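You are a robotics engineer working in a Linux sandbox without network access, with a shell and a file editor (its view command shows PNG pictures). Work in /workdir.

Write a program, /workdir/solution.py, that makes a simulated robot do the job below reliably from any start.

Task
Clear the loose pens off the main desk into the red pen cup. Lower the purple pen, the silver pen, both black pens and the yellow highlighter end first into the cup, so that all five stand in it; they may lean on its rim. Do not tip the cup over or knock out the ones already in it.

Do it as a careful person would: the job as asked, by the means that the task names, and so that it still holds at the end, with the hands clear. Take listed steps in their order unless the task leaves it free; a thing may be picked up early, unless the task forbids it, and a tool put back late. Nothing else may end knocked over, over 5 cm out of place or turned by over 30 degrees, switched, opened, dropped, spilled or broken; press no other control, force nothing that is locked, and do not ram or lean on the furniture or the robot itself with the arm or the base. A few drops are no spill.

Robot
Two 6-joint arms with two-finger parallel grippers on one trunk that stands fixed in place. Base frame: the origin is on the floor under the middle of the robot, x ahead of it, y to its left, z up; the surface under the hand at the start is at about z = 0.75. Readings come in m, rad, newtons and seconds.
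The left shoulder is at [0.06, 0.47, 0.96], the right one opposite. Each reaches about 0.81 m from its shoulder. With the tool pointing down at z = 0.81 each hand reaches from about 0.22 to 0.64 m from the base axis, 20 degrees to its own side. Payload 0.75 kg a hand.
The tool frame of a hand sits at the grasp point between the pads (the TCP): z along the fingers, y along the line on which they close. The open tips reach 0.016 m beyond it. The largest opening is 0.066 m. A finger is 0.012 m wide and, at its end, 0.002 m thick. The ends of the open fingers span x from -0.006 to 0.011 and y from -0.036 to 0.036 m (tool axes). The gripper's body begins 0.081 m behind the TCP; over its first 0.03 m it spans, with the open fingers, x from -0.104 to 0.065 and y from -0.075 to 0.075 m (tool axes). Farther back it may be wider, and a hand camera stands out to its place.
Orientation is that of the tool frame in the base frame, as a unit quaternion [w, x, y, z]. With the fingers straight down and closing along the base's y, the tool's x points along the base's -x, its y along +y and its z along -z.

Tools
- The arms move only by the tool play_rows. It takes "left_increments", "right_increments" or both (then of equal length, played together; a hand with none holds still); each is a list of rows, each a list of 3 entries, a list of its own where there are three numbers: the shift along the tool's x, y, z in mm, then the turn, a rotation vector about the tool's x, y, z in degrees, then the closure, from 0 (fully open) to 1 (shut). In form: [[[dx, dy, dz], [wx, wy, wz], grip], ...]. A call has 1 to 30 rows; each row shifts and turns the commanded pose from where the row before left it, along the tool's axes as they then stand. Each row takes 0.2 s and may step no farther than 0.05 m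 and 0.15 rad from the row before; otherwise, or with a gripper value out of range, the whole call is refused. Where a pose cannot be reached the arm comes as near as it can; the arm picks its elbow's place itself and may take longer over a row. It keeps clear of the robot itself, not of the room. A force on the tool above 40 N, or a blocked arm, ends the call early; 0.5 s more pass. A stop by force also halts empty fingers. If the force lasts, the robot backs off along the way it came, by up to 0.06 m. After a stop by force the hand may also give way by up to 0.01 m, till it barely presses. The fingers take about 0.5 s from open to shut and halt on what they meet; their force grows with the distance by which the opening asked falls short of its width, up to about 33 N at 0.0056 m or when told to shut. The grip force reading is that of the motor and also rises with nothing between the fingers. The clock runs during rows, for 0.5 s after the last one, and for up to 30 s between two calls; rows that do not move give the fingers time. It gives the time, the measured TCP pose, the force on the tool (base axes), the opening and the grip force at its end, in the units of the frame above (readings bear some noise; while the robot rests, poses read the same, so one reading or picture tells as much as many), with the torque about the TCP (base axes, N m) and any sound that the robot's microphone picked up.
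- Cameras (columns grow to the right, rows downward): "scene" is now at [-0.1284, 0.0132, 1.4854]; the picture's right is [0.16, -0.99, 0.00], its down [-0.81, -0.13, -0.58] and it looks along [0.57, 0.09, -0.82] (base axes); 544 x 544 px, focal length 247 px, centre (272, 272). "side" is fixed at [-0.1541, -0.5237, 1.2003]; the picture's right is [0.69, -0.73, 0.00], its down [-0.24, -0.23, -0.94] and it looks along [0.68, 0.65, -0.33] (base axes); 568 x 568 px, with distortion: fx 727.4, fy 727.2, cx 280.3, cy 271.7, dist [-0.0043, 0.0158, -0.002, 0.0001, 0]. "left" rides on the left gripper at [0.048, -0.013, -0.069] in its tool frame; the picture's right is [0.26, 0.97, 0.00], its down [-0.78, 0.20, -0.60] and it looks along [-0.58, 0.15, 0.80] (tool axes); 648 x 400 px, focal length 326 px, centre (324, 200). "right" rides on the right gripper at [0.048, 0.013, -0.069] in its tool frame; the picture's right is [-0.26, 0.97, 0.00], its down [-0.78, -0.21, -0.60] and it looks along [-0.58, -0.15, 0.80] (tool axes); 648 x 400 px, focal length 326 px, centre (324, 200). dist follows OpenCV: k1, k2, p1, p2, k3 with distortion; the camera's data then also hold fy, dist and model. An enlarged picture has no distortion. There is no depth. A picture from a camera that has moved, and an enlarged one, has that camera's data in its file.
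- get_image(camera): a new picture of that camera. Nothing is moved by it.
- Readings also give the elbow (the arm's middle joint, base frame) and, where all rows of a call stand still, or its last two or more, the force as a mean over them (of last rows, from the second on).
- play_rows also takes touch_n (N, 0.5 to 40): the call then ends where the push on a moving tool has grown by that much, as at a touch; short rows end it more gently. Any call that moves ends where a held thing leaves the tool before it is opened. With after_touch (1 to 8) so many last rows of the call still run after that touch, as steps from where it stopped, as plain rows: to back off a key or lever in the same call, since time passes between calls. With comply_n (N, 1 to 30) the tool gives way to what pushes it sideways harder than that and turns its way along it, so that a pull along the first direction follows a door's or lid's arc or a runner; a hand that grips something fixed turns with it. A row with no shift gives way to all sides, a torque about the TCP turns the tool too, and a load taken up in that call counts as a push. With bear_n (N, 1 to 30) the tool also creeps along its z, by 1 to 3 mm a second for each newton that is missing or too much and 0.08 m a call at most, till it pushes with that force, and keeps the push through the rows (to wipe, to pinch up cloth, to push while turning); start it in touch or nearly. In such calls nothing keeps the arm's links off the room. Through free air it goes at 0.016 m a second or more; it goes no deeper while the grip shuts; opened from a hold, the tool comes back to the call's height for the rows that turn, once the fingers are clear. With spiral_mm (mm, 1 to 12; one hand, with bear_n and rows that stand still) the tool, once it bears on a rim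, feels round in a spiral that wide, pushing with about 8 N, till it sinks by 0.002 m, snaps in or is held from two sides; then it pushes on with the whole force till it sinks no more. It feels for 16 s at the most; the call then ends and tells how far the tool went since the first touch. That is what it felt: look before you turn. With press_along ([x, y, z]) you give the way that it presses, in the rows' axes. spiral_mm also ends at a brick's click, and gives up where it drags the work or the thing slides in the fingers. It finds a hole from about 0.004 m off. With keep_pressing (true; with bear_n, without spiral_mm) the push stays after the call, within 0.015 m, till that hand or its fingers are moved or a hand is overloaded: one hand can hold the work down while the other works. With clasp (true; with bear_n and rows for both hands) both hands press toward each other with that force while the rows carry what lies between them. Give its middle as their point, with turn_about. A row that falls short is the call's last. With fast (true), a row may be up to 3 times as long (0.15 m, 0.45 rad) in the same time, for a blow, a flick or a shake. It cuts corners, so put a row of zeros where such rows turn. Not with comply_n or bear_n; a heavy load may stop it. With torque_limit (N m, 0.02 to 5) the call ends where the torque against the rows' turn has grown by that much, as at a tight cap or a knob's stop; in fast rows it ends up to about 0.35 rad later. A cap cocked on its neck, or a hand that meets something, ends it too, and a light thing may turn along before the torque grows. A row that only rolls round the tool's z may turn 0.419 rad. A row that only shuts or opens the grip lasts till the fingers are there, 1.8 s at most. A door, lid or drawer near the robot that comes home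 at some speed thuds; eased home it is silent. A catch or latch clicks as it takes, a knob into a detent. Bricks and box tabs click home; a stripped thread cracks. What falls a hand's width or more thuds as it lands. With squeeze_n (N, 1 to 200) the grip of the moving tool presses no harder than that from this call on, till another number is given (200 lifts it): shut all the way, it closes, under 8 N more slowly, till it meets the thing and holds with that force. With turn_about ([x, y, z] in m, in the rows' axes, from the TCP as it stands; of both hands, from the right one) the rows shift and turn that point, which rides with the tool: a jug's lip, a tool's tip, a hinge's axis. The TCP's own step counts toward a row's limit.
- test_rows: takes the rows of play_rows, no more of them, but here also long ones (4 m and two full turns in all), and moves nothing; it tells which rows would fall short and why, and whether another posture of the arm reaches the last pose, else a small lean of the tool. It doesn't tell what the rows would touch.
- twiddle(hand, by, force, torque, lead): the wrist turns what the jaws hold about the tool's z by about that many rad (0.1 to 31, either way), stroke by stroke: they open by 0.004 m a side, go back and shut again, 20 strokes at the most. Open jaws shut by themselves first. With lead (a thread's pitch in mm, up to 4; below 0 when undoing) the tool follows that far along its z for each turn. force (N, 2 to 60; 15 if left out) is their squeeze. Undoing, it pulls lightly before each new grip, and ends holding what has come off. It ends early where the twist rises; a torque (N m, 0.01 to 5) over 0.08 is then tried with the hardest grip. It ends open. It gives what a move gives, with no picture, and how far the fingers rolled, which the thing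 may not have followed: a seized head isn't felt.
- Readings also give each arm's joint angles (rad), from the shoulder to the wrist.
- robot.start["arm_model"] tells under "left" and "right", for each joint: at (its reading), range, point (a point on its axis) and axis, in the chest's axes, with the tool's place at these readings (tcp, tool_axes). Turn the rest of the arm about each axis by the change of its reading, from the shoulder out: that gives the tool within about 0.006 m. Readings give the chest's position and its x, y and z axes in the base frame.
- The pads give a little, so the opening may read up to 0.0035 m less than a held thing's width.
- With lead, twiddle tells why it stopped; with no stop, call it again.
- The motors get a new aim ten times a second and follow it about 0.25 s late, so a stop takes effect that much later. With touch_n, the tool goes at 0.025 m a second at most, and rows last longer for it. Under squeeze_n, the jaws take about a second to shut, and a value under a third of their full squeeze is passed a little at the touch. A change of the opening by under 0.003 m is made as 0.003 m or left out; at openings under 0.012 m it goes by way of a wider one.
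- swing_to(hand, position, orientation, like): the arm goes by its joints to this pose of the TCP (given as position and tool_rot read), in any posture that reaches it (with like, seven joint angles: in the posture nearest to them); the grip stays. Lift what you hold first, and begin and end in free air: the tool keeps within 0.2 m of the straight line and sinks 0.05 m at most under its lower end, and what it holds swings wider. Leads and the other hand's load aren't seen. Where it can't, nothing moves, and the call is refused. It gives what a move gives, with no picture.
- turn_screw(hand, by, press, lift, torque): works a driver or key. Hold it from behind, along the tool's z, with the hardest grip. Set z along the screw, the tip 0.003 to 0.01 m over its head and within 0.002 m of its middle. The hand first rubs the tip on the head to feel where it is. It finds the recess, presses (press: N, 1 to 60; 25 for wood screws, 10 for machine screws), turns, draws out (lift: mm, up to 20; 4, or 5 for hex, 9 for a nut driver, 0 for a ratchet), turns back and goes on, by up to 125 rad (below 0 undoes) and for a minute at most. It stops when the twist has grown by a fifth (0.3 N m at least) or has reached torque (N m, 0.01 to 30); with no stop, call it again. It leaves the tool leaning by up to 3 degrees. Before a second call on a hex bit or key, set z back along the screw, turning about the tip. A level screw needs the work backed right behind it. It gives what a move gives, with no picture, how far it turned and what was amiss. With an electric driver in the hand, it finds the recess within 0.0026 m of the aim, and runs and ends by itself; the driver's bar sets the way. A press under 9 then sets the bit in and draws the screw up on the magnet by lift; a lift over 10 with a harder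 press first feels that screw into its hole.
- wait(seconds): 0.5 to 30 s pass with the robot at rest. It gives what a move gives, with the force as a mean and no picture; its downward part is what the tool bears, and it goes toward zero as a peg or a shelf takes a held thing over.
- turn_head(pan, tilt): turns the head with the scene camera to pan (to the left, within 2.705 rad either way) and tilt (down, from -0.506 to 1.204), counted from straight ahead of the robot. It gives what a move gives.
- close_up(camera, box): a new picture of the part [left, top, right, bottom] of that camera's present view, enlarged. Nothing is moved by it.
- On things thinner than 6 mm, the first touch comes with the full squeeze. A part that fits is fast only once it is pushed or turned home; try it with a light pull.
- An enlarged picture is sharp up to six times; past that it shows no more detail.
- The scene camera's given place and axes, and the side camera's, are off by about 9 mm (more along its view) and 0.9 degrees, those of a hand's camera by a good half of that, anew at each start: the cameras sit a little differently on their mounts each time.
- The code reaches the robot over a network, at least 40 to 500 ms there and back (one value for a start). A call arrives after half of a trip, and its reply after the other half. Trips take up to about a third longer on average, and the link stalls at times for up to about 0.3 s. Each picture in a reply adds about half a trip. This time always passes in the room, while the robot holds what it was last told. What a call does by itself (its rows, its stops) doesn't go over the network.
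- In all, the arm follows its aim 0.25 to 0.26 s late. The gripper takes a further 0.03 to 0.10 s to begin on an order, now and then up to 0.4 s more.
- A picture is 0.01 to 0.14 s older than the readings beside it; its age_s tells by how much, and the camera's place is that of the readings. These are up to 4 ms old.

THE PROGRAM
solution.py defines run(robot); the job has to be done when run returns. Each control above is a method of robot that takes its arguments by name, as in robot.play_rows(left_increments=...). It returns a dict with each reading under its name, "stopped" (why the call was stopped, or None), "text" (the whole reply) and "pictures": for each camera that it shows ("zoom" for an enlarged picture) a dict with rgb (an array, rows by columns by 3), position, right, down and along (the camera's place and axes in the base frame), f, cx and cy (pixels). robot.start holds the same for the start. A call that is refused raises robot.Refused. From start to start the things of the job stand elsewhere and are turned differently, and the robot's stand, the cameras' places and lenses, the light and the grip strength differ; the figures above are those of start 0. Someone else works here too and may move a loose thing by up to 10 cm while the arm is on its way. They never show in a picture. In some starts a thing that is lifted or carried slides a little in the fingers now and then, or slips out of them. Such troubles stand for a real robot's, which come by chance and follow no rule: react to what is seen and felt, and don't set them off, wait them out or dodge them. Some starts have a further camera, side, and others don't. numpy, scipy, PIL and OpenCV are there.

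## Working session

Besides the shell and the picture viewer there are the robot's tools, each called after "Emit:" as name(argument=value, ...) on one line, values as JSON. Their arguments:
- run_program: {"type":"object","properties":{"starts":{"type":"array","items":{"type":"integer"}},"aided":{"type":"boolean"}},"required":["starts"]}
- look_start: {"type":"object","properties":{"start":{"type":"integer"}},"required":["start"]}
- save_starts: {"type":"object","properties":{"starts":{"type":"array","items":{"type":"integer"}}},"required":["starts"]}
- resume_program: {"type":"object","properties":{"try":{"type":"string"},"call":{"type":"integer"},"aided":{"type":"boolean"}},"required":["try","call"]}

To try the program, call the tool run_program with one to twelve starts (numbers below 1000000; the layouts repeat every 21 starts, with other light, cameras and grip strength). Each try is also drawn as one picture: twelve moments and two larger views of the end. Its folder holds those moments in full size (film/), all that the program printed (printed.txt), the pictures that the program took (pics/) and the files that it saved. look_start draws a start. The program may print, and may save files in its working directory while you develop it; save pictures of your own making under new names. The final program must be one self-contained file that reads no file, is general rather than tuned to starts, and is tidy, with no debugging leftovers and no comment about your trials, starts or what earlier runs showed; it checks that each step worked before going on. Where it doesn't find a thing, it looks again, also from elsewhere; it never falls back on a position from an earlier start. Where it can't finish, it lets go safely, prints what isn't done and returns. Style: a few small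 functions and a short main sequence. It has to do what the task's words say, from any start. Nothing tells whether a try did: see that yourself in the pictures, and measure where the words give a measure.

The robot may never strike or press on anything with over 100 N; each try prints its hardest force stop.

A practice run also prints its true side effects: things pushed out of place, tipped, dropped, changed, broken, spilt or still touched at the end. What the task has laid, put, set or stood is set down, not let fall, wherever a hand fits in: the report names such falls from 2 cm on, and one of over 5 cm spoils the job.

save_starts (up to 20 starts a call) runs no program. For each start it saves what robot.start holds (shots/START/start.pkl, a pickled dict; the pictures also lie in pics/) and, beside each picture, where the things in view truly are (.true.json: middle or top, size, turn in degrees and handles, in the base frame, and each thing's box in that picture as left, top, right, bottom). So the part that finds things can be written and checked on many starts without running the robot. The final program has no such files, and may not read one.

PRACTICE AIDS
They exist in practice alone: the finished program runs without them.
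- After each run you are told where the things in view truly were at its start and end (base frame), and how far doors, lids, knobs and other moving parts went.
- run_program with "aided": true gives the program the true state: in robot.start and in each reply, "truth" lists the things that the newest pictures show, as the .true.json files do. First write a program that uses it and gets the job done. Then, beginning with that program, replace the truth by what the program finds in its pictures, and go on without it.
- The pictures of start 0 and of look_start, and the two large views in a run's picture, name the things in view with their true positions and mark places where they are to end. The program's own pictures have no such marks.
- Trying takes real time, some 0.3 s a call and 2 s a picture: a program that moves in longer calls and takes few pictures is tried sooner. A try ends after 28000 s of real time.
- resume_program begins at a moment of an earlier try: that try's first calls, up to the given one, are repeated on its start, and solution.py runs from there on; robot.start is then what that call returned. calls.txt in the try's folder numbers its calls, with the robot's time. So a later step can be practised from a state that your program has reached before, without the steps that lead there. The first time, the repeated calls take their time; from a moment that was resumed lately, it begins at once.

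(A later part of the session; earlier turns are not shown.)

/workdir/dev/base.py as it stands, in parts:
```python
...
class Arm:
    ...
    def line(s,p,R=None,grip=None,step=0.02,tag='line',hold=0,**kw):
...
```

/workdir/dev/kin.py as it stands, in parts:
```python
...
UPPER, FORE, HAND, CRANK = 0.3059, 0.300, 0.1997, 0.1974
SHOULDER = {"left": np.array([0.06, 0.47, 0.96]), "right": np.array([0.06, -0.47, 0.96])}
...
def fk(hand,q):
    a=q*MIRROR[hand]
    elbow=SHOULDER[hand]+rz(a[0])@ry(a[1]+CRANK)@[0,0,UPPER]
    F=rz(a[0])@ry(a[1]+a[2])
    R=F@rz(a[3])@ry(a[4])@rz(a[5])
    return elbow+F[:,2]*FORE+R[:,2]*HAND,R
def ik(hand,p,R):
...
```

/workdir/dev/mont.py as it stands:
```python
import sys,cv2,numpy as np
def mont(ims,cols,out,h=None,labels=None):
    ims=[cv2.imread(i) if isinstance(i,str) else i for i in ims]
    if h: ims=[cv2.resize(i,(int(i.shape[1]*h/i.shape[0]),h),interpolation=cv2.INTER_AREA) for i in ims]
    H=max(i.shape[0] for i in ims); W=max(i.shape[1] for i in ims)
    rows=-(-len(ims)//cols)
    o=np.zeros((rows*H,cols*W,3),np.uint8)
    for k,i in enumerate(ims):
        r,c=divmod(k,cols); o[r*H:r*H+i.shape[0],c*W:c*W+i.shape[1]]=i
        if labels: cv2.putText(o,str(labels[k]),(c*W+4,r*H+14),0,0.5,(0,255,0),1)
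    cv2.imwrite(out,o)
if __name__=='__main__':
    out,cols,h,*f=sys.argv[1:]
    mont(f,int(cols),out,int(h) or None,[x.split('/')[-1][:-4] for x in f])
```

Emit:
run_program(starts=[0,1,3,5], aided=true)

```text
start 0: the program ran to its end; ended at 125 s after 82 calls; force stops 0; side effects: none; picture: runs/006_start0/film.png
truly, at the start (base frame, m): pen middle [0.49, 0.186, 0.755], turned -154.0 degrees; red pen cup top [0.543, 0.026, 0.753], turned 44.0 degrees; pen middle [0.45, 0.11, 0.755], turned 0.0 degrees; pen middle [0.478, -0.154, 0.755], turned -6.0 degrees; pen cup middle [0.543, 0.026, 0.795], turned 44.0 degrees; pen middle [0.435, -0.215, 0.755], turned 165.0 degrees; highlighter middle [0.392, -0.06, 0.757], turned 107.0 degrees; cable tray box middle [0.465, 0.398, 0.771], turned -91.0 degrees; monitor lead middle [0.715, -0.157, 0.782]
truly, at the end (base frame, m): pen middle [0.49, 0.186, 0.755], turned -154.0 degrees; red pen cup top [0.543, 0.026, 0.753], turned 44.0 degrees; pen middle [0.45, 0.11, 0.755], turned 0.0 degrees; pen middle [0.478, -0.154, 0.755], turned -6.0 degrees; pen cup middle [0.543, 0.026, 0.795], turned 44.0 degrees; pen middle [0.435, -0.215, 0.755], turned 165.0 degrees; highlighter middle [0.392, -0.06, 0.757], turned 107.0 degrees; cable tray box middle [0.465, 0.398, 0.771], turned -91.0 degrees
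truly, parts that move: monitor arm elbow turns from -30 (shut) to 20 (open) degrees: 0 at the start, 0 to 0 on the way, 0 at the end; desk monitor turns from -25 (shut) to 25 (open) degrees: 0 at the start, 0 to 0 on the way, 0 at the end
  0.2] q=[ 1.    1.04  0.26 -0.27  1.83  1.44] gap=0.066 gf=0.0 f=[-6.8 -9.9  0.3] stop=None
swing      t=92.3 p=[ 0.3099 -0.0761  0.925 ] err=[  0.2872  -2.1    -19.2442] rot=[-2.1  1.  -0.5] q=[ 1.21  0.34  1.66 -0.56  1.06  1.46] gap=0.066 gf=0.1 f=[ 7.  16.1 -0.4] stop=None
line       t=94.7 p=[ 0.3098 -0.075   0.9026] err=[ 0.1872 -1.     -1.6442] rot=[-0.3  0.2 -0.2] q=[ 1.21  0.36  1.71 -0.6   0.97  1.53] gap=0.066 gf=0.1 f=[1.3 1.7 5.9] stop=None
line       t=97.2 p=[ 0.3262 -0.0749  0.9523] err=[ -3.4128  -0.9    -21.9442] rot=[-2.6  1.   0.3] q=[ 1.17  0.33  1.57 -0.53  1.13  1.36] gap=0.066 gf=0.0 f=[ 0.2 -0.1 -9.5] stop=None
swing      t=100.7 p=[ 0.4243 -0.0184  0.9684] err=[-3.3992 -2.4339 -8.2717] rot=[-0.9  0.9 -0.2] q=[ 1.06  0.43  1.51 -0.89  0.7  -1.87] gap=0.066 gf=0.0 f=[ -7.7 -14.    1. ] stop=None
line       t=103.0 p=[ 0.4718 -0.0008  0.9373] err=[-2.8838 -1.9349 -9.3717] rot=[-1.   0.7 -0.1] q=[ 1.    0.6   1.34 -0.86  0.66 -1.95] gap=0.066 gf=0.0 f=[-11.6 -14.7   1.5] stop=None
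line       t=105.7 p=[ 0.4305 -0.0167  0.9904] err=[  2.8008  -0.7339 -26.2717] rot=[-2.   1.4 -0.1] q=[ 1.06  0.43  1.43 -0.8   0.77 -2.  ] gap=0.066 gf=0.0 f=[10.8 17.5 -3. ] stop=None
swing      t=108.2 p=[ 0.4845 -0.0979  0.9415] err=[ -0.1502   1.2315 -23.7864] rot=[-1.3  1.7 -0.2] q=[ 0.56  0.38  1.73 -1.94 -0.49 -1.52] gap=0.066 gf=0.0 f=[13.1 10.6 -6.3] stop=None
line       t=110.5 p=[ 0.5037 -0.0577  0.9269] err=[-2.0811 -3.8838 -8.3864] rot=[-0.6  0.7 -0. ] q=[ 0.61  0.51  1.57 -1.95 -0.45 -1.48] gap=0.066 gf=0.1 f=[-11.4  -9.8   1.9] stop=None
line       t=113.2 p=[ 0.486  -0.0954  0.9804] err=[  1.3498   3.7315 -24.8864] rot=[-1.5  1.8  0.2] q=[ 0.56  0.33  1.66 -2.13 -0.55 -1.3 ] gap=0.066 gf=0.1 f=[14.6 10.3 -3.7] stop=None
swing      t=116.6 p=[ 0.4888 -0.0228  0.9943] err=[ 0.5718 -2.841  -7.9387] rot=[-0.8  0.6 -0.3] q=[ 0.83  0.56  1.09 -0.1   0.91 -2.96] gap=0.066 gf=0.1 f=[-14.9 -16.3  -4.7] stop=None
line       t=118.9 p=[0.5229 0.0125 0.9621] err=[ -3.6304   0.3196 -10.1387] rot=[-0.9  0.8 -0.1] q=[ 0.83  0.81  0.75 -0.09  1.   -2.99] gap=0.066 gf=0.1 f=[-21.1 -22.1  -4.3] stop=None
line       t=121.7 p=[ 0.491  -0.0185  1.0109] err=[  2.7718   1.459  -31.3387] rot=[-2.2  1.8  0. ] q=[ 0.83  0.6   0.95 -0.09  1.03 -2.98] gap=0.066 gf=0.0 f=[18.1 18.4  2.1] stop=None
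park       t=124.9 p=[ 0.3027 -0.4698  1.0249] err=[ 2.7  0.2 -5.1] rot=[0.1 0.9 0.5] q=[ 0.   -0.36  2.06  0.    1.46 -0.01] gap=0.066 gf=0.2 f=[12.7  1.4  2.6] stop=None

start 1: the program ran to its end; ended at 131 s after 87 calls; force stops 0; side effects: none; picture: runs/006_start1/film.png
truly, at the start (base frame, m): pen middle [0.436, 0.142, 0.755], turned -171.0 degrees; red pen cup top [0.528, 0.015, 0.753], turned 149.0 degrees; pen middle [0.501, 0.103, 0.755], turned 2.0 degrees; pen middle [0.451, -0.141, 0.755], turned 178.0 degrees; pen cup middle [0.528, 0.015, 0.795], turned 149.0 degrees; pen middle [0.424, -0.219, 0.755], turned -171.0 degrees; highlighter middle [0.409, -0.061, 0.757], turned 34.0 degrees; cable tray box middle [0.465, 0.398, 0.771], turned -91.0 degrees
truly, at the end (base frame, m): pen middle [0.436, 0.142, 0.755], turned -171.0 degrees; red pen cup top [0.528, 0.015, 0.753], turned 149.0 degrees; pen middle [0.501, 0.103, 0.755], turned 2.0 degrees; pen middle [0.451, -0.141, 0.755], turned 178.0 degrees; pen cup middle [0.528, 0.015, 0.795], turned 149.0 degrees; pen middle [0.424, -0.219, 0.755], turned -171.0 degrees; highlighter middle [0.409, -0.061, 0.757], turned 34.0 degrees; cable tray box middle [0.465, 0.398, 0.771], turned -91.0 degrees
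truly, parts that move: monitor arm elbow turns from -30 (shut) to 20 (open) degrees: 0 at the start, 0 to 0 on the way, 0 at the end; desk monitor turns from -25 (shut) to 25 (open) degrees: 0 at the start, 0 to 0 on the way, 0 at the end
92  0.39 -0.27  1.82  1.45] gap=0.0659 gf=0.1 f=[-11.7 -15.7  -3. ] stop=None
swing      t=98.9 p=[ 0.2947 -0.0864  0.9267] err=[  0.0872  -1.4    -17.5442] rot=[-2.4  0.9 -0.4] q=[ 1.23  0.3   1.72 -0.57  1.06  1.49] gap=0.0659 gf=0.1 f=[ 6.2 17.5 -2.3] stop=None
line       t=101.1 p=[ 0.2953 -0.0852  0.9046] err=[ 0.6872 -0.2     0.3558] rot=[-0.3  0.1 -0.2] q=[ 1.23  0.31  1.78 -0.61  0.97  1.57] gap=0.0659 gf=0.1 f=[0.7 3.6 7.5] stop=None
line       t=103.5 p=[ 0.3133 -0.0884  0.9511] err=[ -1.3128  -3.4    -23.1442] rot=[-2.8  0.9  0.1] q=[ 1.19  0.28  1.66 -0.55  1.11  1.4 ] gap=0.0659 gf=0.1 f=[ 0.  -1.5 -9.6] stop=None
swing      t=107.0 p=[ 0.4093 -0.0299  0.9686] err=[-3.3992 -2.9339 -8.0717] rot=[-0.9  0.8 -0.4] q=[ 1.08  0.38  1.59 -0.92  0.7  -1.82] gap=0.0659 gf=0.1 f=[ -9.7 -14.3   0.3] stop=None
line       t=109.4 p=[ 0.4556 -0.0135  0.9387] err=[-4.0838 -3.6349 -7.9717] rot=[-1.   0.7 -0.3] q=[ 1.01  0.53  1.44 -0.91  0.65 -1.88] gap=0.0659 gf=0.1 f=[-10.5 -15.4   0.8] stop=None
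line       t=112.1 p=[ 0.4129 -0.0264  0.9916] err=[  0.2008   0.5661 -25.0717] rot=[-2.   1.4 -0.4] q=[ 1.08  0.37  1.52 -0.83  0.77 -1.94] gap=0.0659 gf=0.0 f=[11.2 17.8 -4.2] stop=None
swing      t=114.7 p=[ 0.4697 -0.1088  0.9428] err=[  0.0498   1.3315 -22.4864] rot=[-1.4  1.9  0.1] q=[ 0.56  0.33  1.81 -1.9  -0.49 -1.56] gap=0.0659 gf=0.1 f=[13.5 10.7 -6. ] stop=None
line       t=117.0 p=[ 0.4867 -0.0685  0.9275] err=[-4.0811 -3.6838 -7.7864] rot=[-0.8  1.   0.4] q=[ 0.61  0.46  1.67 -1.89 -0.45 -1.54] gap=0.0659 gf=0.1 f=[-12.7 -11.7   3.3] stop=None
line       t=119.8 p=[ 0.4709 -0.1094  0.9857] err=[  1.2498   0.7315 -19.5864] rot=[-1.4  1.9  0.2] q=[ 0.56  0.26  1.75 -2.1  -0.55 -1.33] gap=0.0659 gf=0.1 f=[15.3 11.4 -3.5] stop=None
swing      t=123.0 p=[ 0.4728 -0.0344  0.9938] err=[-0.4282 -3.441  -8.4387] rot=[-0.8  0.6 -0.2] q=[ 0.84  0.48  1.22 -0.11  0.86 -2.95] gap=0.0659 gf=0.0 f=[-15.3 -16.6  -5.1] stop=None
line       t=125.3 p=[0.5073 0.0014 0.9629] err=[-4.2304  0.2196 -9.3387] rot=[-0.9  0.9  0.2] q=[ 0.84  0.71  0.93 -0.1   0.92 -2.97] gap=0.0659 gf=0.0 f=[-19.5 -21.3  -4.6] stop=None
line       t=127.9 p=[ 0.4776 -0.0289  1.0128] err=[  4.3718   2.059  -29.4387] rot=[-2.   1.7  0.1] q=[ 0.84  0.52  1.07 -0.1   0.99 -2.97] gap=0.0659 gf=0.2 f=[18.2 19.   2.3] stop=None
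park       t=131.2 p=[ 0.3037 -0.4692  1.0245] err=[ 3.7  0.8 -5.5] rot=[-0.2  1.1  0.5] q=[ 0.   -0.36  2.06 -0.    1.47 -0.  ] gap=0.0659 gf=0.1 f=[14.6  1.1  3.5] stop=None

start 3: the program ran to its end; ended at 110 s after 87 calls; force stops 0; side effects: none; picture: runs/006_start3/film.png
truly, at the start (base frame, m): pen middle [0.487, 0.202, 0.755], turned 164.0 degrees; red pen cup top [0.466, 0.036, 0.753], turned -11.0 degrees; pen middle [0.481, 0.112, 0.755], turned -177.0 degrees; pen middle [0.478, -0.147, 0.755], turned 151.0 degrees; pen cup middle [0.466, 0.036, 0.795], turned -11.0 degrees; pen middle [0.475, -0.233, 0.755], turned -175.0 degrees; highlighter middle [0.48, -0.071, 0.757], turned -11.0 degrees; cable tray box middle [0.465, 0.398, 0.771], turned -91.0 degrees
truly, at the end (base frame, m): pen middle [0.487, 0.202, 0.755], turned 164.0 degrees; red pen cup top [0.466, 0.036, 0.753], turned -11.0 degrees; pen middle [0.481, 0.112, 0.755], turned -177.0 degrees; pen middle [0.478, -0.147, 0.755], turned 151.0 degrees; pen cup middle [0.466, 0.036, 0.795], turned -11.0 degrees; pen middle [0.475, -0.233, 0.755], turned -175.0 degrees; highlighter middle [0.48, -0.071, 0.757], turned -11.0 degrees; cable tray box middle [0.465, 0.398, 0.771], turned -91.0 degrees
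truly, parts that move: monitor arm elbow turns from -30 (shut) to 20 (open) degrees: 0 at the start, 0 to 0 on the way, 0 at the end; desk monitor turns from -25 (shut) to 25 (open) degrees: 0 at the start, 0 to 0 on the way, 0 at the end
.6  0. ] q=[ 1.11  0.8   0.63 -0.26  1.75  1.59] gap=0.066 gf=0.0 f=[-15.3 -29.8  -9.2] stop=None
swing      t=83.2 p=[ 0.2327 -0.0652  0.9283] err=[  0.0872  -1.2    -15.9442] rot=[-2.1  0.8 -0.3] q=[ 1.39  0.3   1.7  -0.56  1.14  1.63] gap=0.066 gf=0.0 f=[ 2.8 18.5 -0.7] stop=None
line       t=85.0 p=[ 0.233  -0.0648  0.9025] err=[ 0.3872 -0.8    -1.7442] rot=[-0.2  0.5 -0.2] q=[ 1.39  0.32  1.76 -0.6   1.04  1.7 ] gap=0.066 gf=0.0 f=[1.5 3.9 5.9] stop=None
line       t=87.0 p=[ 0.2501 -0.0671  0.9544] err=[ -2.5128  -3.1    -19.8442] rot=[-2.6  0.7  0.1] q=[ 1.35  0.28  1.65 -0.55  1.2   1.54] gap=0.066 gf=0.0 f=[-1.3 -2.5 -9.3] stop=None
swing      t=90.2 p=[ 0.3482 -0.009   0.9685] err=[-2.4992 -3.0339 -8.1717] rot=[-1.   0.6 -0.3] q=[ 1.23  0.36  1.62 -0.96  0.8  -1.69] gap=0.066 gf=0.1 f=[ -6.4 -16.1  -0.2] stop=None
line       t=92.0 p=[0.3949 0.0066 0.9372] err=[-2.7838 -4.5349 -9.4717] rot=[-1.2  0.8 -0.6] q=[ 1.15  0.5   1.5  -0.97  0.74 -1.73] gap=0.066 gf=0.1 f=[ -8.6 -16.4   1.2] stop=None
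line       t=94.2 p=[ 0.3525 -0.0042  0.9955] err=[  1.8008   1.7661 -21.1717] rot=[-1.8  0.9 -0.3] q=[ 1.23  0.35  1.53 -0.88  0.87 -1.81] gap=0.066 gf=0.1 f=[ 7.2 17.4 -1. ] stop=None
swing      t=96.4 p=[ 0.4078 -0.0879  0.9473] err=[  0.1498   1.2315 -17.9864] rot=[-1.   1.5 -0.3] q=[ 0.7   0.22  1.97 -1.76 -0.36 -1.63] gap=0.066 gf=0.1 f=[11.  11.3 -5. ] stop=None
line       t=98.2 p=[ 0.4267 -0.048   0.9263] err=[-2.0811 -4.1838 -8.9864] rot=[-0.8  0.9  0.1] q=[ 0.74  0.37  1.83 -1.71 -0.32 -1.66] gap=0.066 gf=0.0 f=[ -9.4 -11.7   4.3] stop=None
line       t=100.5 p=[ 0.409  -0.0873  0.9869] err=[  1.3498   1.8315 -18.3864] rot=[-1.3  1.2  0.1] q=[ 0.7   0.15  1.91 -2.07 -0.4  -1.31] gap=0.066 gf=0.0 f=[11.4 11.3 -3.8] stop=None
swing      t=103.5 p=[ 0.412  -0.0123  0.9714] err=[  0.7718  -2.341  -30.8387] rot=[-2.7  1.8 -0.3] q=[ 0.97  0.44  1.34 -0.22  0.83 -2.76] gap=0.066 gf=0.1 f=[ 0.8 -0.1 -8.2] stop=None
line       t=105.3 p=[0.446  0.0201 0.9614] err=[ -3.5304  -2.0804 -10.8387] rot=[-1.   0.7 -0.1] q=[ 0.95  0.6   1.12 -0.19  0.85 -2.8 ] gap=0.066 gf=0.1 f=[-15.2 -18.6  -4.5] stop=None
line       t=107.4 p=[ 0.4137 -0.0089  1.0174] err=[  2.4718   1.059  -24.8387] rot=[-1.9  1.2 -0.2] q=[ 0.97  0.42  1.23 -0.19  0.95 -2.8 ] gap=0.066 gf=0.0 f=[14.5 18.7  2.6] stop=None
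park       t=110.4 p=[ 0.3031 -0.4697  1.0262] err=[ 3.1  0.3 -3.8] rot=[-0.1  0.6  0.6] q=[ 0.   -0.37  2.06 -0.    1.46 -0.01] gap=0.066 gf=0.1 f=[11.5  0.9  4.1] stop=None

start 5: the program ran to its end; ended at 116 s after 87 calls; force stops 0; side effects: none; picture: runs/006_start5/film.png
truly, at the start (base frame, m): pen middle [0.434, 0.141, 0.755], turned 9.0 degrees; red pen cup top [0.53, -0.002, 0.753], turned 179.0 degrees; pen middle [0.411, 0.061, 0.755], turned 3.0 degrees; pen middle [0.428, -0.237, 0.755], turned 7.0 degrees; pen cup middle [0.53, -0.002, 0.795], turned 179.0 degrees; pen middle [0.41, -0.27, 0.755], turned 0.0 degrees; highlighter middle [0.447, -0.14, 0.757], turned 89.0 degrees; monitor arm elbow middle [0.708, -0.535, 1.02], turned to 0.0 degrees (shut -30.0, open 20.0); monitor lead middle [0.665, -0.207, 0.782]; cable tray box middle [0.415, 0.348, 0.771], turned -91.0 degrees; desk monitor middle [0.817, -0.368, 1.023], turned to 0.0 degrees (shut -25.0, open 25.0)
truly, at the end (base frame, m): pen middle [0.434, 0.141, 0.755], turned 9.0 degrees; red pen cup top [0.53, -0.002, 0.753], turned 179.0 degrees; pen middle [0.411, 0.061, 0.755], turned 3.0 degrees; pen middle [0.428, -0.237, 0.755], turned 7.0 degrees; pen cup middle [0.53, -0.002, 0.795], turned 179.0 degrees; pen middle [0.41, -0.27, 0.755], turned 0.0 degrees; highlighter middle [0.447, -0.14, 0.757], turned 89.0 degrees; cable tray box middle [0.415, 0.348, 0.771], turned -91.0 degrees; monitor arm elbow middle [0.708, -0.535, 1.02], turned to 0.0 degrees (shut -30.0, open 20.0); cat figure middle [0.64, 0.395, 0.797], turned -90.0 degrees; desk bowl middle [0.64, 0.405, 0.785], turned -90.0 degrees
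truly, parts that move: monitor arm elbow turns from -30 (shut) to 20 (open) degrees: 0 at the start, 0 to 0 on the way, 0 at the end; desk monitor turns from -25 (shut) to 25 (open) degrees: 0 at the start, 0 to 0 on the way, 0 at the end
9  0.65 -0.26  1.7   1.46] gap=0.0661 gf=0.1 f=[-17.3 -26.7  -7.9] stop=None
swing      t=87.4 p=[ 0.2966 -0.1032  0.9292] err=[ -0.0128  -1.2    -15.0442] rot=[-2.1  0.8 -0.5] q=[ 1.22  0.24  1.79 -0.58  1.03  1.49] gap=0.0661 gf=0.1 f=[ 5.7 14.8 -0.4] stop=None
line       t=89.3 p=[ 0.296 -0.103  0.903] err=[-0.6128 -1.     -1.2442] rot=[-0.2  0.3 -0.2] q=[ 1.21  0.27  1.85 -0.62  0.93  1.57] gap=0.0661 gf=0.1 f=[1.1 2.9 6.4] stop=None
line       t=91.4 p=[ 0.3137 -0.1034  0.9547] err=[ -2.9128  -1.4    -19.5442] rot=[-2.2  1.1  0.2] q=[ 1.17  0.23  1.72 -0.54  1.09  1.39] gap=0.0661 gf=0.1 f=[-0.5 -1.6 -9.1] stop=None
swing      t=94.7 p=[ 0.4119 -0.0474  0.9679] err=[-2.7992 -3.4339 -8.7717] rot=[-1.   0.8 -0.3] q=[ 1.06  0.34  1.66 -0.94  0.66 -1.81] gap=0.0661 gf=0.0 f=[ -8.7 -12.6  -0.8] stop=None
line       t=96.5 p=[ 0.4579 -0.0304  0.9375] err=[-3.7838 -3.5349 -9.1717] rot=[-1.   0.9 -0.3] q=[ 0.99  0.49  1.51 -0.93  0.61 -1.86] gap=0.0661 gf=0.1 f=[-11.  -11.5   0.6] stop=None
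line       t=98.8 p=[ 0.4173 -0.0434  0.9945] err=[  2.6008   0.5661 -22.1717] rot=[-1.7  1.4 -0.2] q=[ 1.05  0.33  1.57 -0.83  0.73 -1.95] gap=0.0661 gf=0.1 f=[ 8.4 14.8 -1.8] stop=None
swing      t=101.2 p=[ 0.4719 -0.1262  0.9457] err=[  0.2498   0.9315 -19.5864] rot=[-0.9  1.5 -0.2] q=[ 0.52  0.3   1.84 -1.86 -0.51 -1.62] gap=0.0661 gf=0.1 f=[12.8  9.2 -5.7] stop=None
line       t=103.1 p=[ 0.4894 -0.0849  0.9267] err=[-3.3811 -3.0838 -8.5864] rot=[-0.6  0.7 -0. ] q=[ 0.58  0.44  1.7  -1.84 -0.46 -1.61] gap=0.0661 gf=0.1 f=[-12.5  -9.5   1.5] stop=None
line       t=105.4 p=[ 0.4723 -0.1252  0.9857] err=[  0.6498   1.9315 -19.5864] rot=[-1.1  1.4  0.1] q=[ 0.52  0.24  1.78 -2.06 -0.56 -1.4 ] gap=0.0661 gf=0.0 f=[13.1  8.9 -3.7] stop=None
swing      t=108.6 p=[ 0.4751 -0.0513  0.9915] err=[ -0.1282  -3.341  -10.7387] rot=[-0.8  0.6 -0.3] q=[ 0.82  0.44  1.29 -0.1   0.82 -2.98] gap=0.0661 gf=0.1 f=[-13.6 -14.9  -4.8] stop=None
line       t=110.5 p=[ 0.5101 -0.0165  0.961 ] err=[ -3.4304  -0.6804 -11.2387] rot=[-1.   0.6 -0. ] q=[ 0.81  0.66  1.03 -0.09  0.87 -3.  ] gap=0.0661 gf=0.1 f=[-17.8 -18.2  -3.8] stop=None
line       t=112.8 p=[ 0.4801 -0.0474  1.0158] err=[  4.8718   0.559  -26.4387] rot=[-1.8  1.4 -0.3] q=[ 0.81  0.47  1.16 -0.09  0.95 -3.  ] gap=0.0661 gf=0.1 f=[16.4 16.7  3.2] stop=None
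park       t=115.9 p=[ 0.3027 -0.4688  1.0255] err=[ 2.7  1.2 -4.5] rot=[-0.1  0.8  0.5] q=[ 0.   -0.37  2.06 -0.    1.46 -0.  ] gap=0.0661 gf=0.0 f=[12.   1.3  3.5] stop=None
```

```bash
cd /workdir; cat > dev/load.py <<'E'
import pickle,glob,json,os,cv2,numpy as np
def load(run,pics=True):
    log=pickle.load(open(run+'/log.pkl','rb'))
    files=sorted(f for f in glob.glob(run+'/pics/*.png') if not os.path.basename(f).startswith('000'))
    k=0
    for i,(name,kw,r,note) in enumerate(log):
        for c,p in r['pictures'].items():
            if i==0: p['file']=f'{run}/pics/000_{c}.png'
            else: p['file']=files[k] if k<len(files) else None; k+=1
            if pics and p['file']: p['rgb']=cv2.imread(p['file'])[:,:,::-1].copy()
    return log
E
cat > /tmp/t.py <<'E'
import sys; sys.path.insert(0,'dev')
from kin import *; from load import *
np.set_printoptions(precision=4,suppress=True,linewidth=200)
for run in sorted(glob.glob('runs/006_*')):
  log=load(run,False)
  for h in ('left','right'):
    prev=np.delete(log[0][2][h+'_joint angles'],2); D=[]
    for name,kw,r,n in log:
        if n.get('hand')==h:
            q=np.delete(r[h+'_joint angles'],2)
            qc=min(ik(h,n['cp'],n['cR']),key=lambda a:np.abs(a-q).sum())
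            D.append((q,q-qc,q-prev,name)); prev=q
    q=np.array([d[0] for d in D]); e=np.array([d[1] for d in D]); dq=np.array([d[2] for d in D])
    print(run,h)
    for j in range(6):
        m=np.abs(dq[:,j])>0.03
        A=[-np.sign(dq[:,j]),np.ones(len(q))]
        if j in(1,2):
            P=np.array([fk(h,a)[0]-fk(h,a)[1][:,2]*0.12-SHOULDER[h] for a in q]); reach=np.hypot(P[:,0],P[:,1])
            if j==2: reach=reach-UPPER*np.sin(q[:,1]+CRANK)
            A=[-np.sign(dq[:,j]),-np.sign(dq[:,j])*reach,np.ones(len(q)),reach]
        A=np.array(A).T; x=np.linalg.lstsq(A[m],e[m,j],rcond=None)[0]
        print('   j',j,x,'rms',np.std(A[m]@x-e[m,j]).round(4))
E
python3 /tmp/t.py | head -42; python3 dev/mont.py v/a.png 4 480 $(for s in 0 1 3 5; do ls runs/006_start$s/pics/*zoom.png | head -1; done; for s in 0 1 3 5; do ls runs/006_start$s/pics/*zoom.png | head -2 | tail -1; done)
```

```text
runs/006_start0 left
   j 0 [ 0.0033 -0.0005] rms 0.0014
   j 1 [-0.011   0.0674  0.0027  0.0488] rms 0.0043
   j 2 [ 0.0165 -0.0289 -0.0227  0.0943] rms 0.0046
   j 3 [0.0038 0.0017] rms 0.0045
   j 4 [0.0051 0.0009] rms 0.0048
   j 5 [ 0.005  -0.0007] rms 0.0043Traceback (most recent call last):
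  File "/tmp/t.py", line 11, in <module>
    qc=min(ik(h,n['cp'],n['cR']),key=lambda a:np.abs(a-q).sum())
ValueError: min() iterable argument is empty
```

View /workdir/v/a.png

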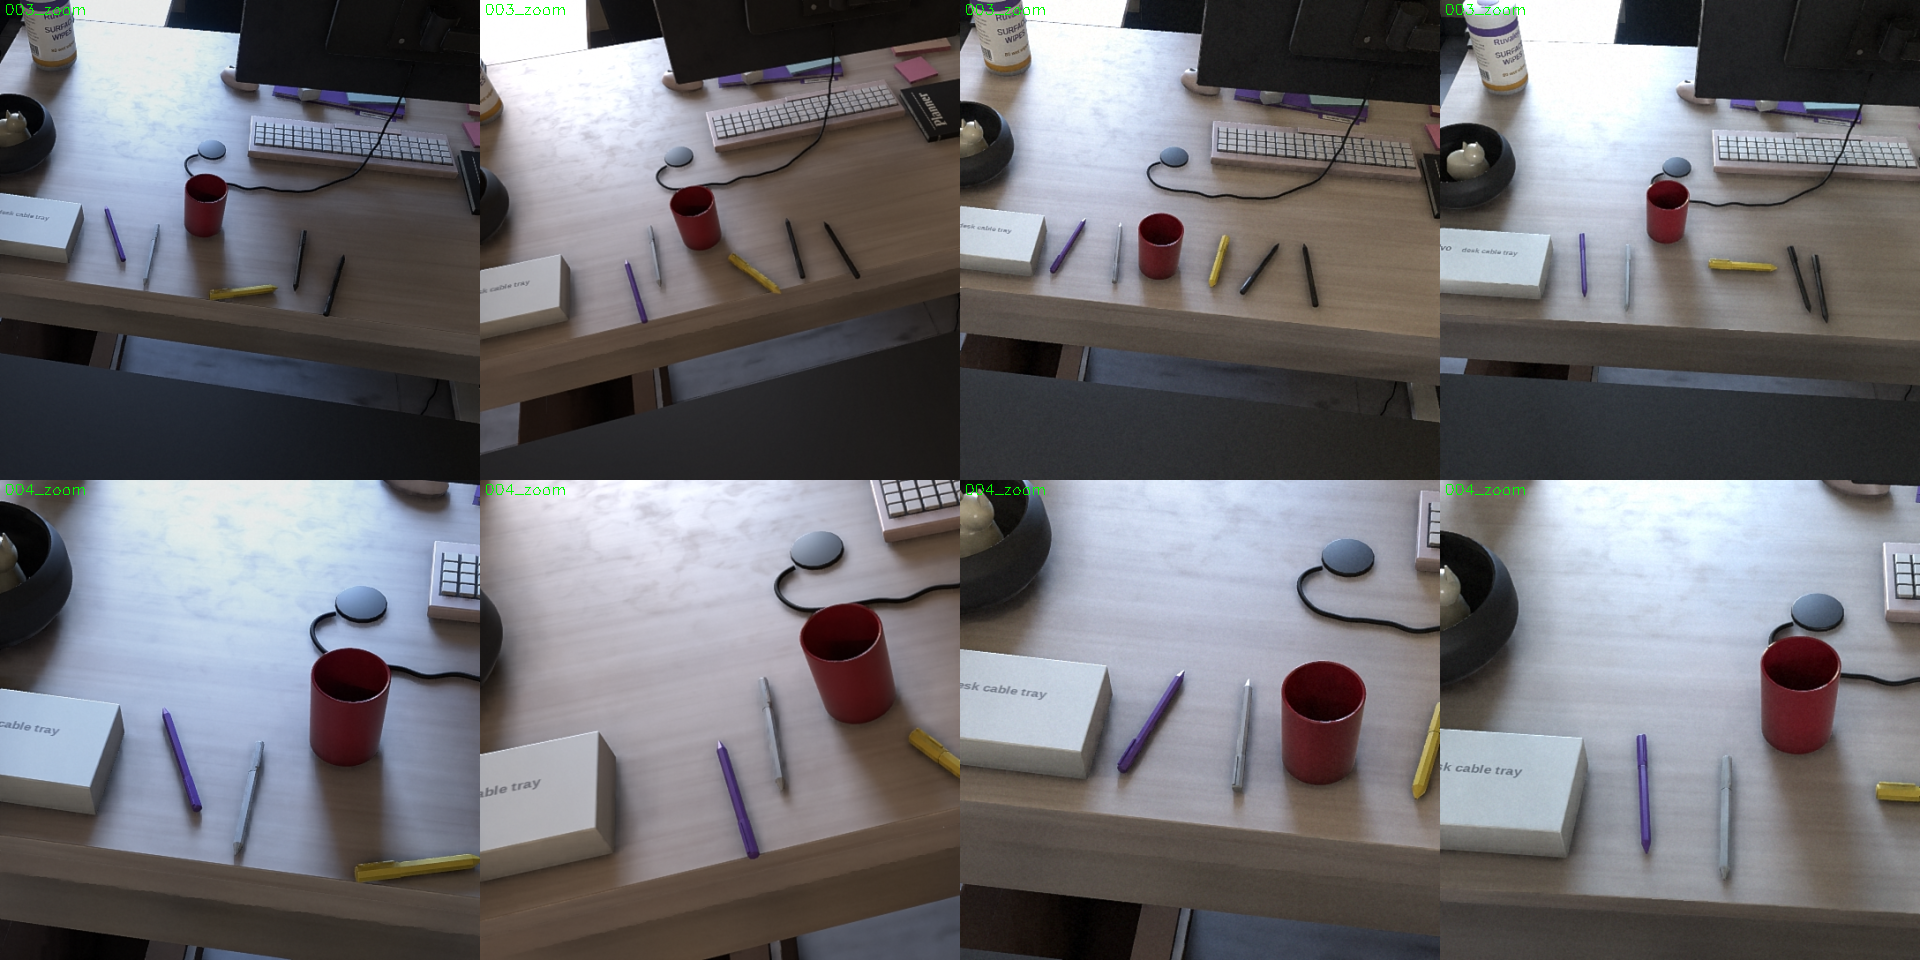

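```bash
cd /workdir; cat > /tmp/t.py <<'E'
import sys; sys.path.insert(0,'dev')
from kin import *; from load import *
np.set_printoptions(precision=4,suppress=True,linewidth=200)
ALL=[]
for run in sorted(glob.glob('runs/006_*')):
  log=load(run,False)
  for h in ('left','right'):
    prev=np.delete(log[0][2][h+'_joint angles'],2); D=[]
    for name,kw,r,n in log:
        if n.get('hand')==h:
            q=np.delete(r[h+'_joint angles'],2)
            s=ik(h,n['cp'],n['cR'])
            if s:
                qc=min(s,key=lambda a:np.abs(a-q).sum())
                if qc[1]<1.15 and np.abs(q-qc).max()<0.1: D.append((q,q-qc,q-prev,name))
            prev=q
    q=np.array([d[0] for d in D]); e=np.array([d[1] for d in D]); dq=np.array([d[2] for d in D])
    a1=q[:,1]+CRANK; a2=q[:,1]+q[:,2]
    tz=np.array([np.hypot(*fk(h,a)[1][:2,2])*np.sign(fk(h,a)[1][:2,2]@(fk(h,a)[0]-SHOULDER[h])[:2]) for a in q])
    r1=UPPER*np.sin(a1); r2=FORE*np.sin(a2)+0.1*tz
    out=[]
    for j in range(6):
        m=np.abs(dq[:,j])>0.03; s=-np.sign(dq[:,j])
        A=[s]
        if j==1: A=[s*(r1+r2),(r1+r2)]
        if j==2: A=[s*r2,r2]
        if j==4: A=[s,np.ones(len(q))]
        A=np.array(A).T; x=np.linalg.lstsq(A[m],e[m,j],rcond=None)[0]
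        out.append(f'{x.round(3)}({np.std(A[m]@x-e[m,j]):.4f})')
    print(run[-6:],h[0],*out)
E
python3 /tmp/t.py
cat > dev/geo.py <<'E'
import numpy as np
def proj(pic,P):
    d=np.asarray(P)-pic['position']; z=d@pic['along']
    return np.stack([pic['cx']+pic['f']*(d@pic['right'])/z,pic['cy']+pic['f']*(d@pic['down'])/z],-1)
def ends(t):
    y=np.radians(t['yaw']); d=np.array([np.cos(y),np.sin(y),0]); c=np.array(t['centre'],float)
    return np.array([c-d*t['size'][0]/2,c+d*t['size'][0]/2])
E
cat > /tmp/t2.py <<'E'
import sys; sys.path.insert(0,'dev')
from load import *; from geo import *; from mont import mont
log=load('runs/006_start1'); ims=[]
for name,kw,r,n in log:
    if name=='get_image':
        p=list(r['pictures'].values())[0]; im=p['rgb'][:,:,::-1].copy()
        for t in r['truth']:
            if t['name'] in('pen','highlighter'):
                a,b=proj(p,ends(t)).round().astype(int); cv2.line(im,tuple(map(int,a)),tuple(map(int,b)),(0,255,0),1)
            if t['name']=='pen cup':
                th=np.linspace(0,6.29,40); c=t['centre']
                cv2.polylines(im,[proj(p,np.c_[c[0]+0.037*np.cos(th),c[1]+0.037*np.sin(th),0*th+0.84]).round().astype(np.int32)],True,(0,255,0),1)
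        ims.append(im)
print(len(ims))
mont(ims[::2],4,'v/a.png',h=280)
E
python3 /tmp/t2.py
```

```text
start0 l [0.003](0.0014) [0.041 0.05 ](0.0044) [0.025 0.017](0.0048) [0.004](0.0045) [0.005 0.001](0.0048) [0.005](0.0043)
start0 r [0.003](0.0017) [0.039 0.051](0.0034) [0.022 0.015](0.0054) [0.002](0.0033) [0.004 0.   ](0.0036) [0.004](0.0037)
start1 l [0.003](0.0017) [0.036 0.051](0.0032) [0.022 0.011](0.0043) [0.003](0.0040) [0.004 0.002](0.0033) [0.005](0.0041)
start1 r [0.002](0.0019) [0.042 0.05 ](0.0042) [0.027 0.015](0.0080) [0.001](0.0056) [0.004 0.001](0.0055) [0.001](0.0050)
start3 l [0.003](0.0015) [0.04  0.049](0.0024) [0.027 0.018](0.0024) [0.005](0.0061) [0.004 0.   ](0.0022) [0.006](0.0064)
start3 r [0.003](0.0014) [0.031 0.052](0.0084) [0.028 0.017](0.0035) [0.005](0.0034) [0.004 0.001](0.0033) [0.005](0.0032)
start5 l [0.003](0.0015) [0.037 0.048](0.0022) [0.022 0.016](0.0034) [0.003](0.0025) [0.004 0.   ](0.0026) [0.003](0.0033)
start5 r [0.003](0.0014) [0.036 0.048](0.0021) [0.027 0.016](0.0035) [0.004](0.0042) [0.005 0.002](0.0026) [0.004](0.0038)
32
```

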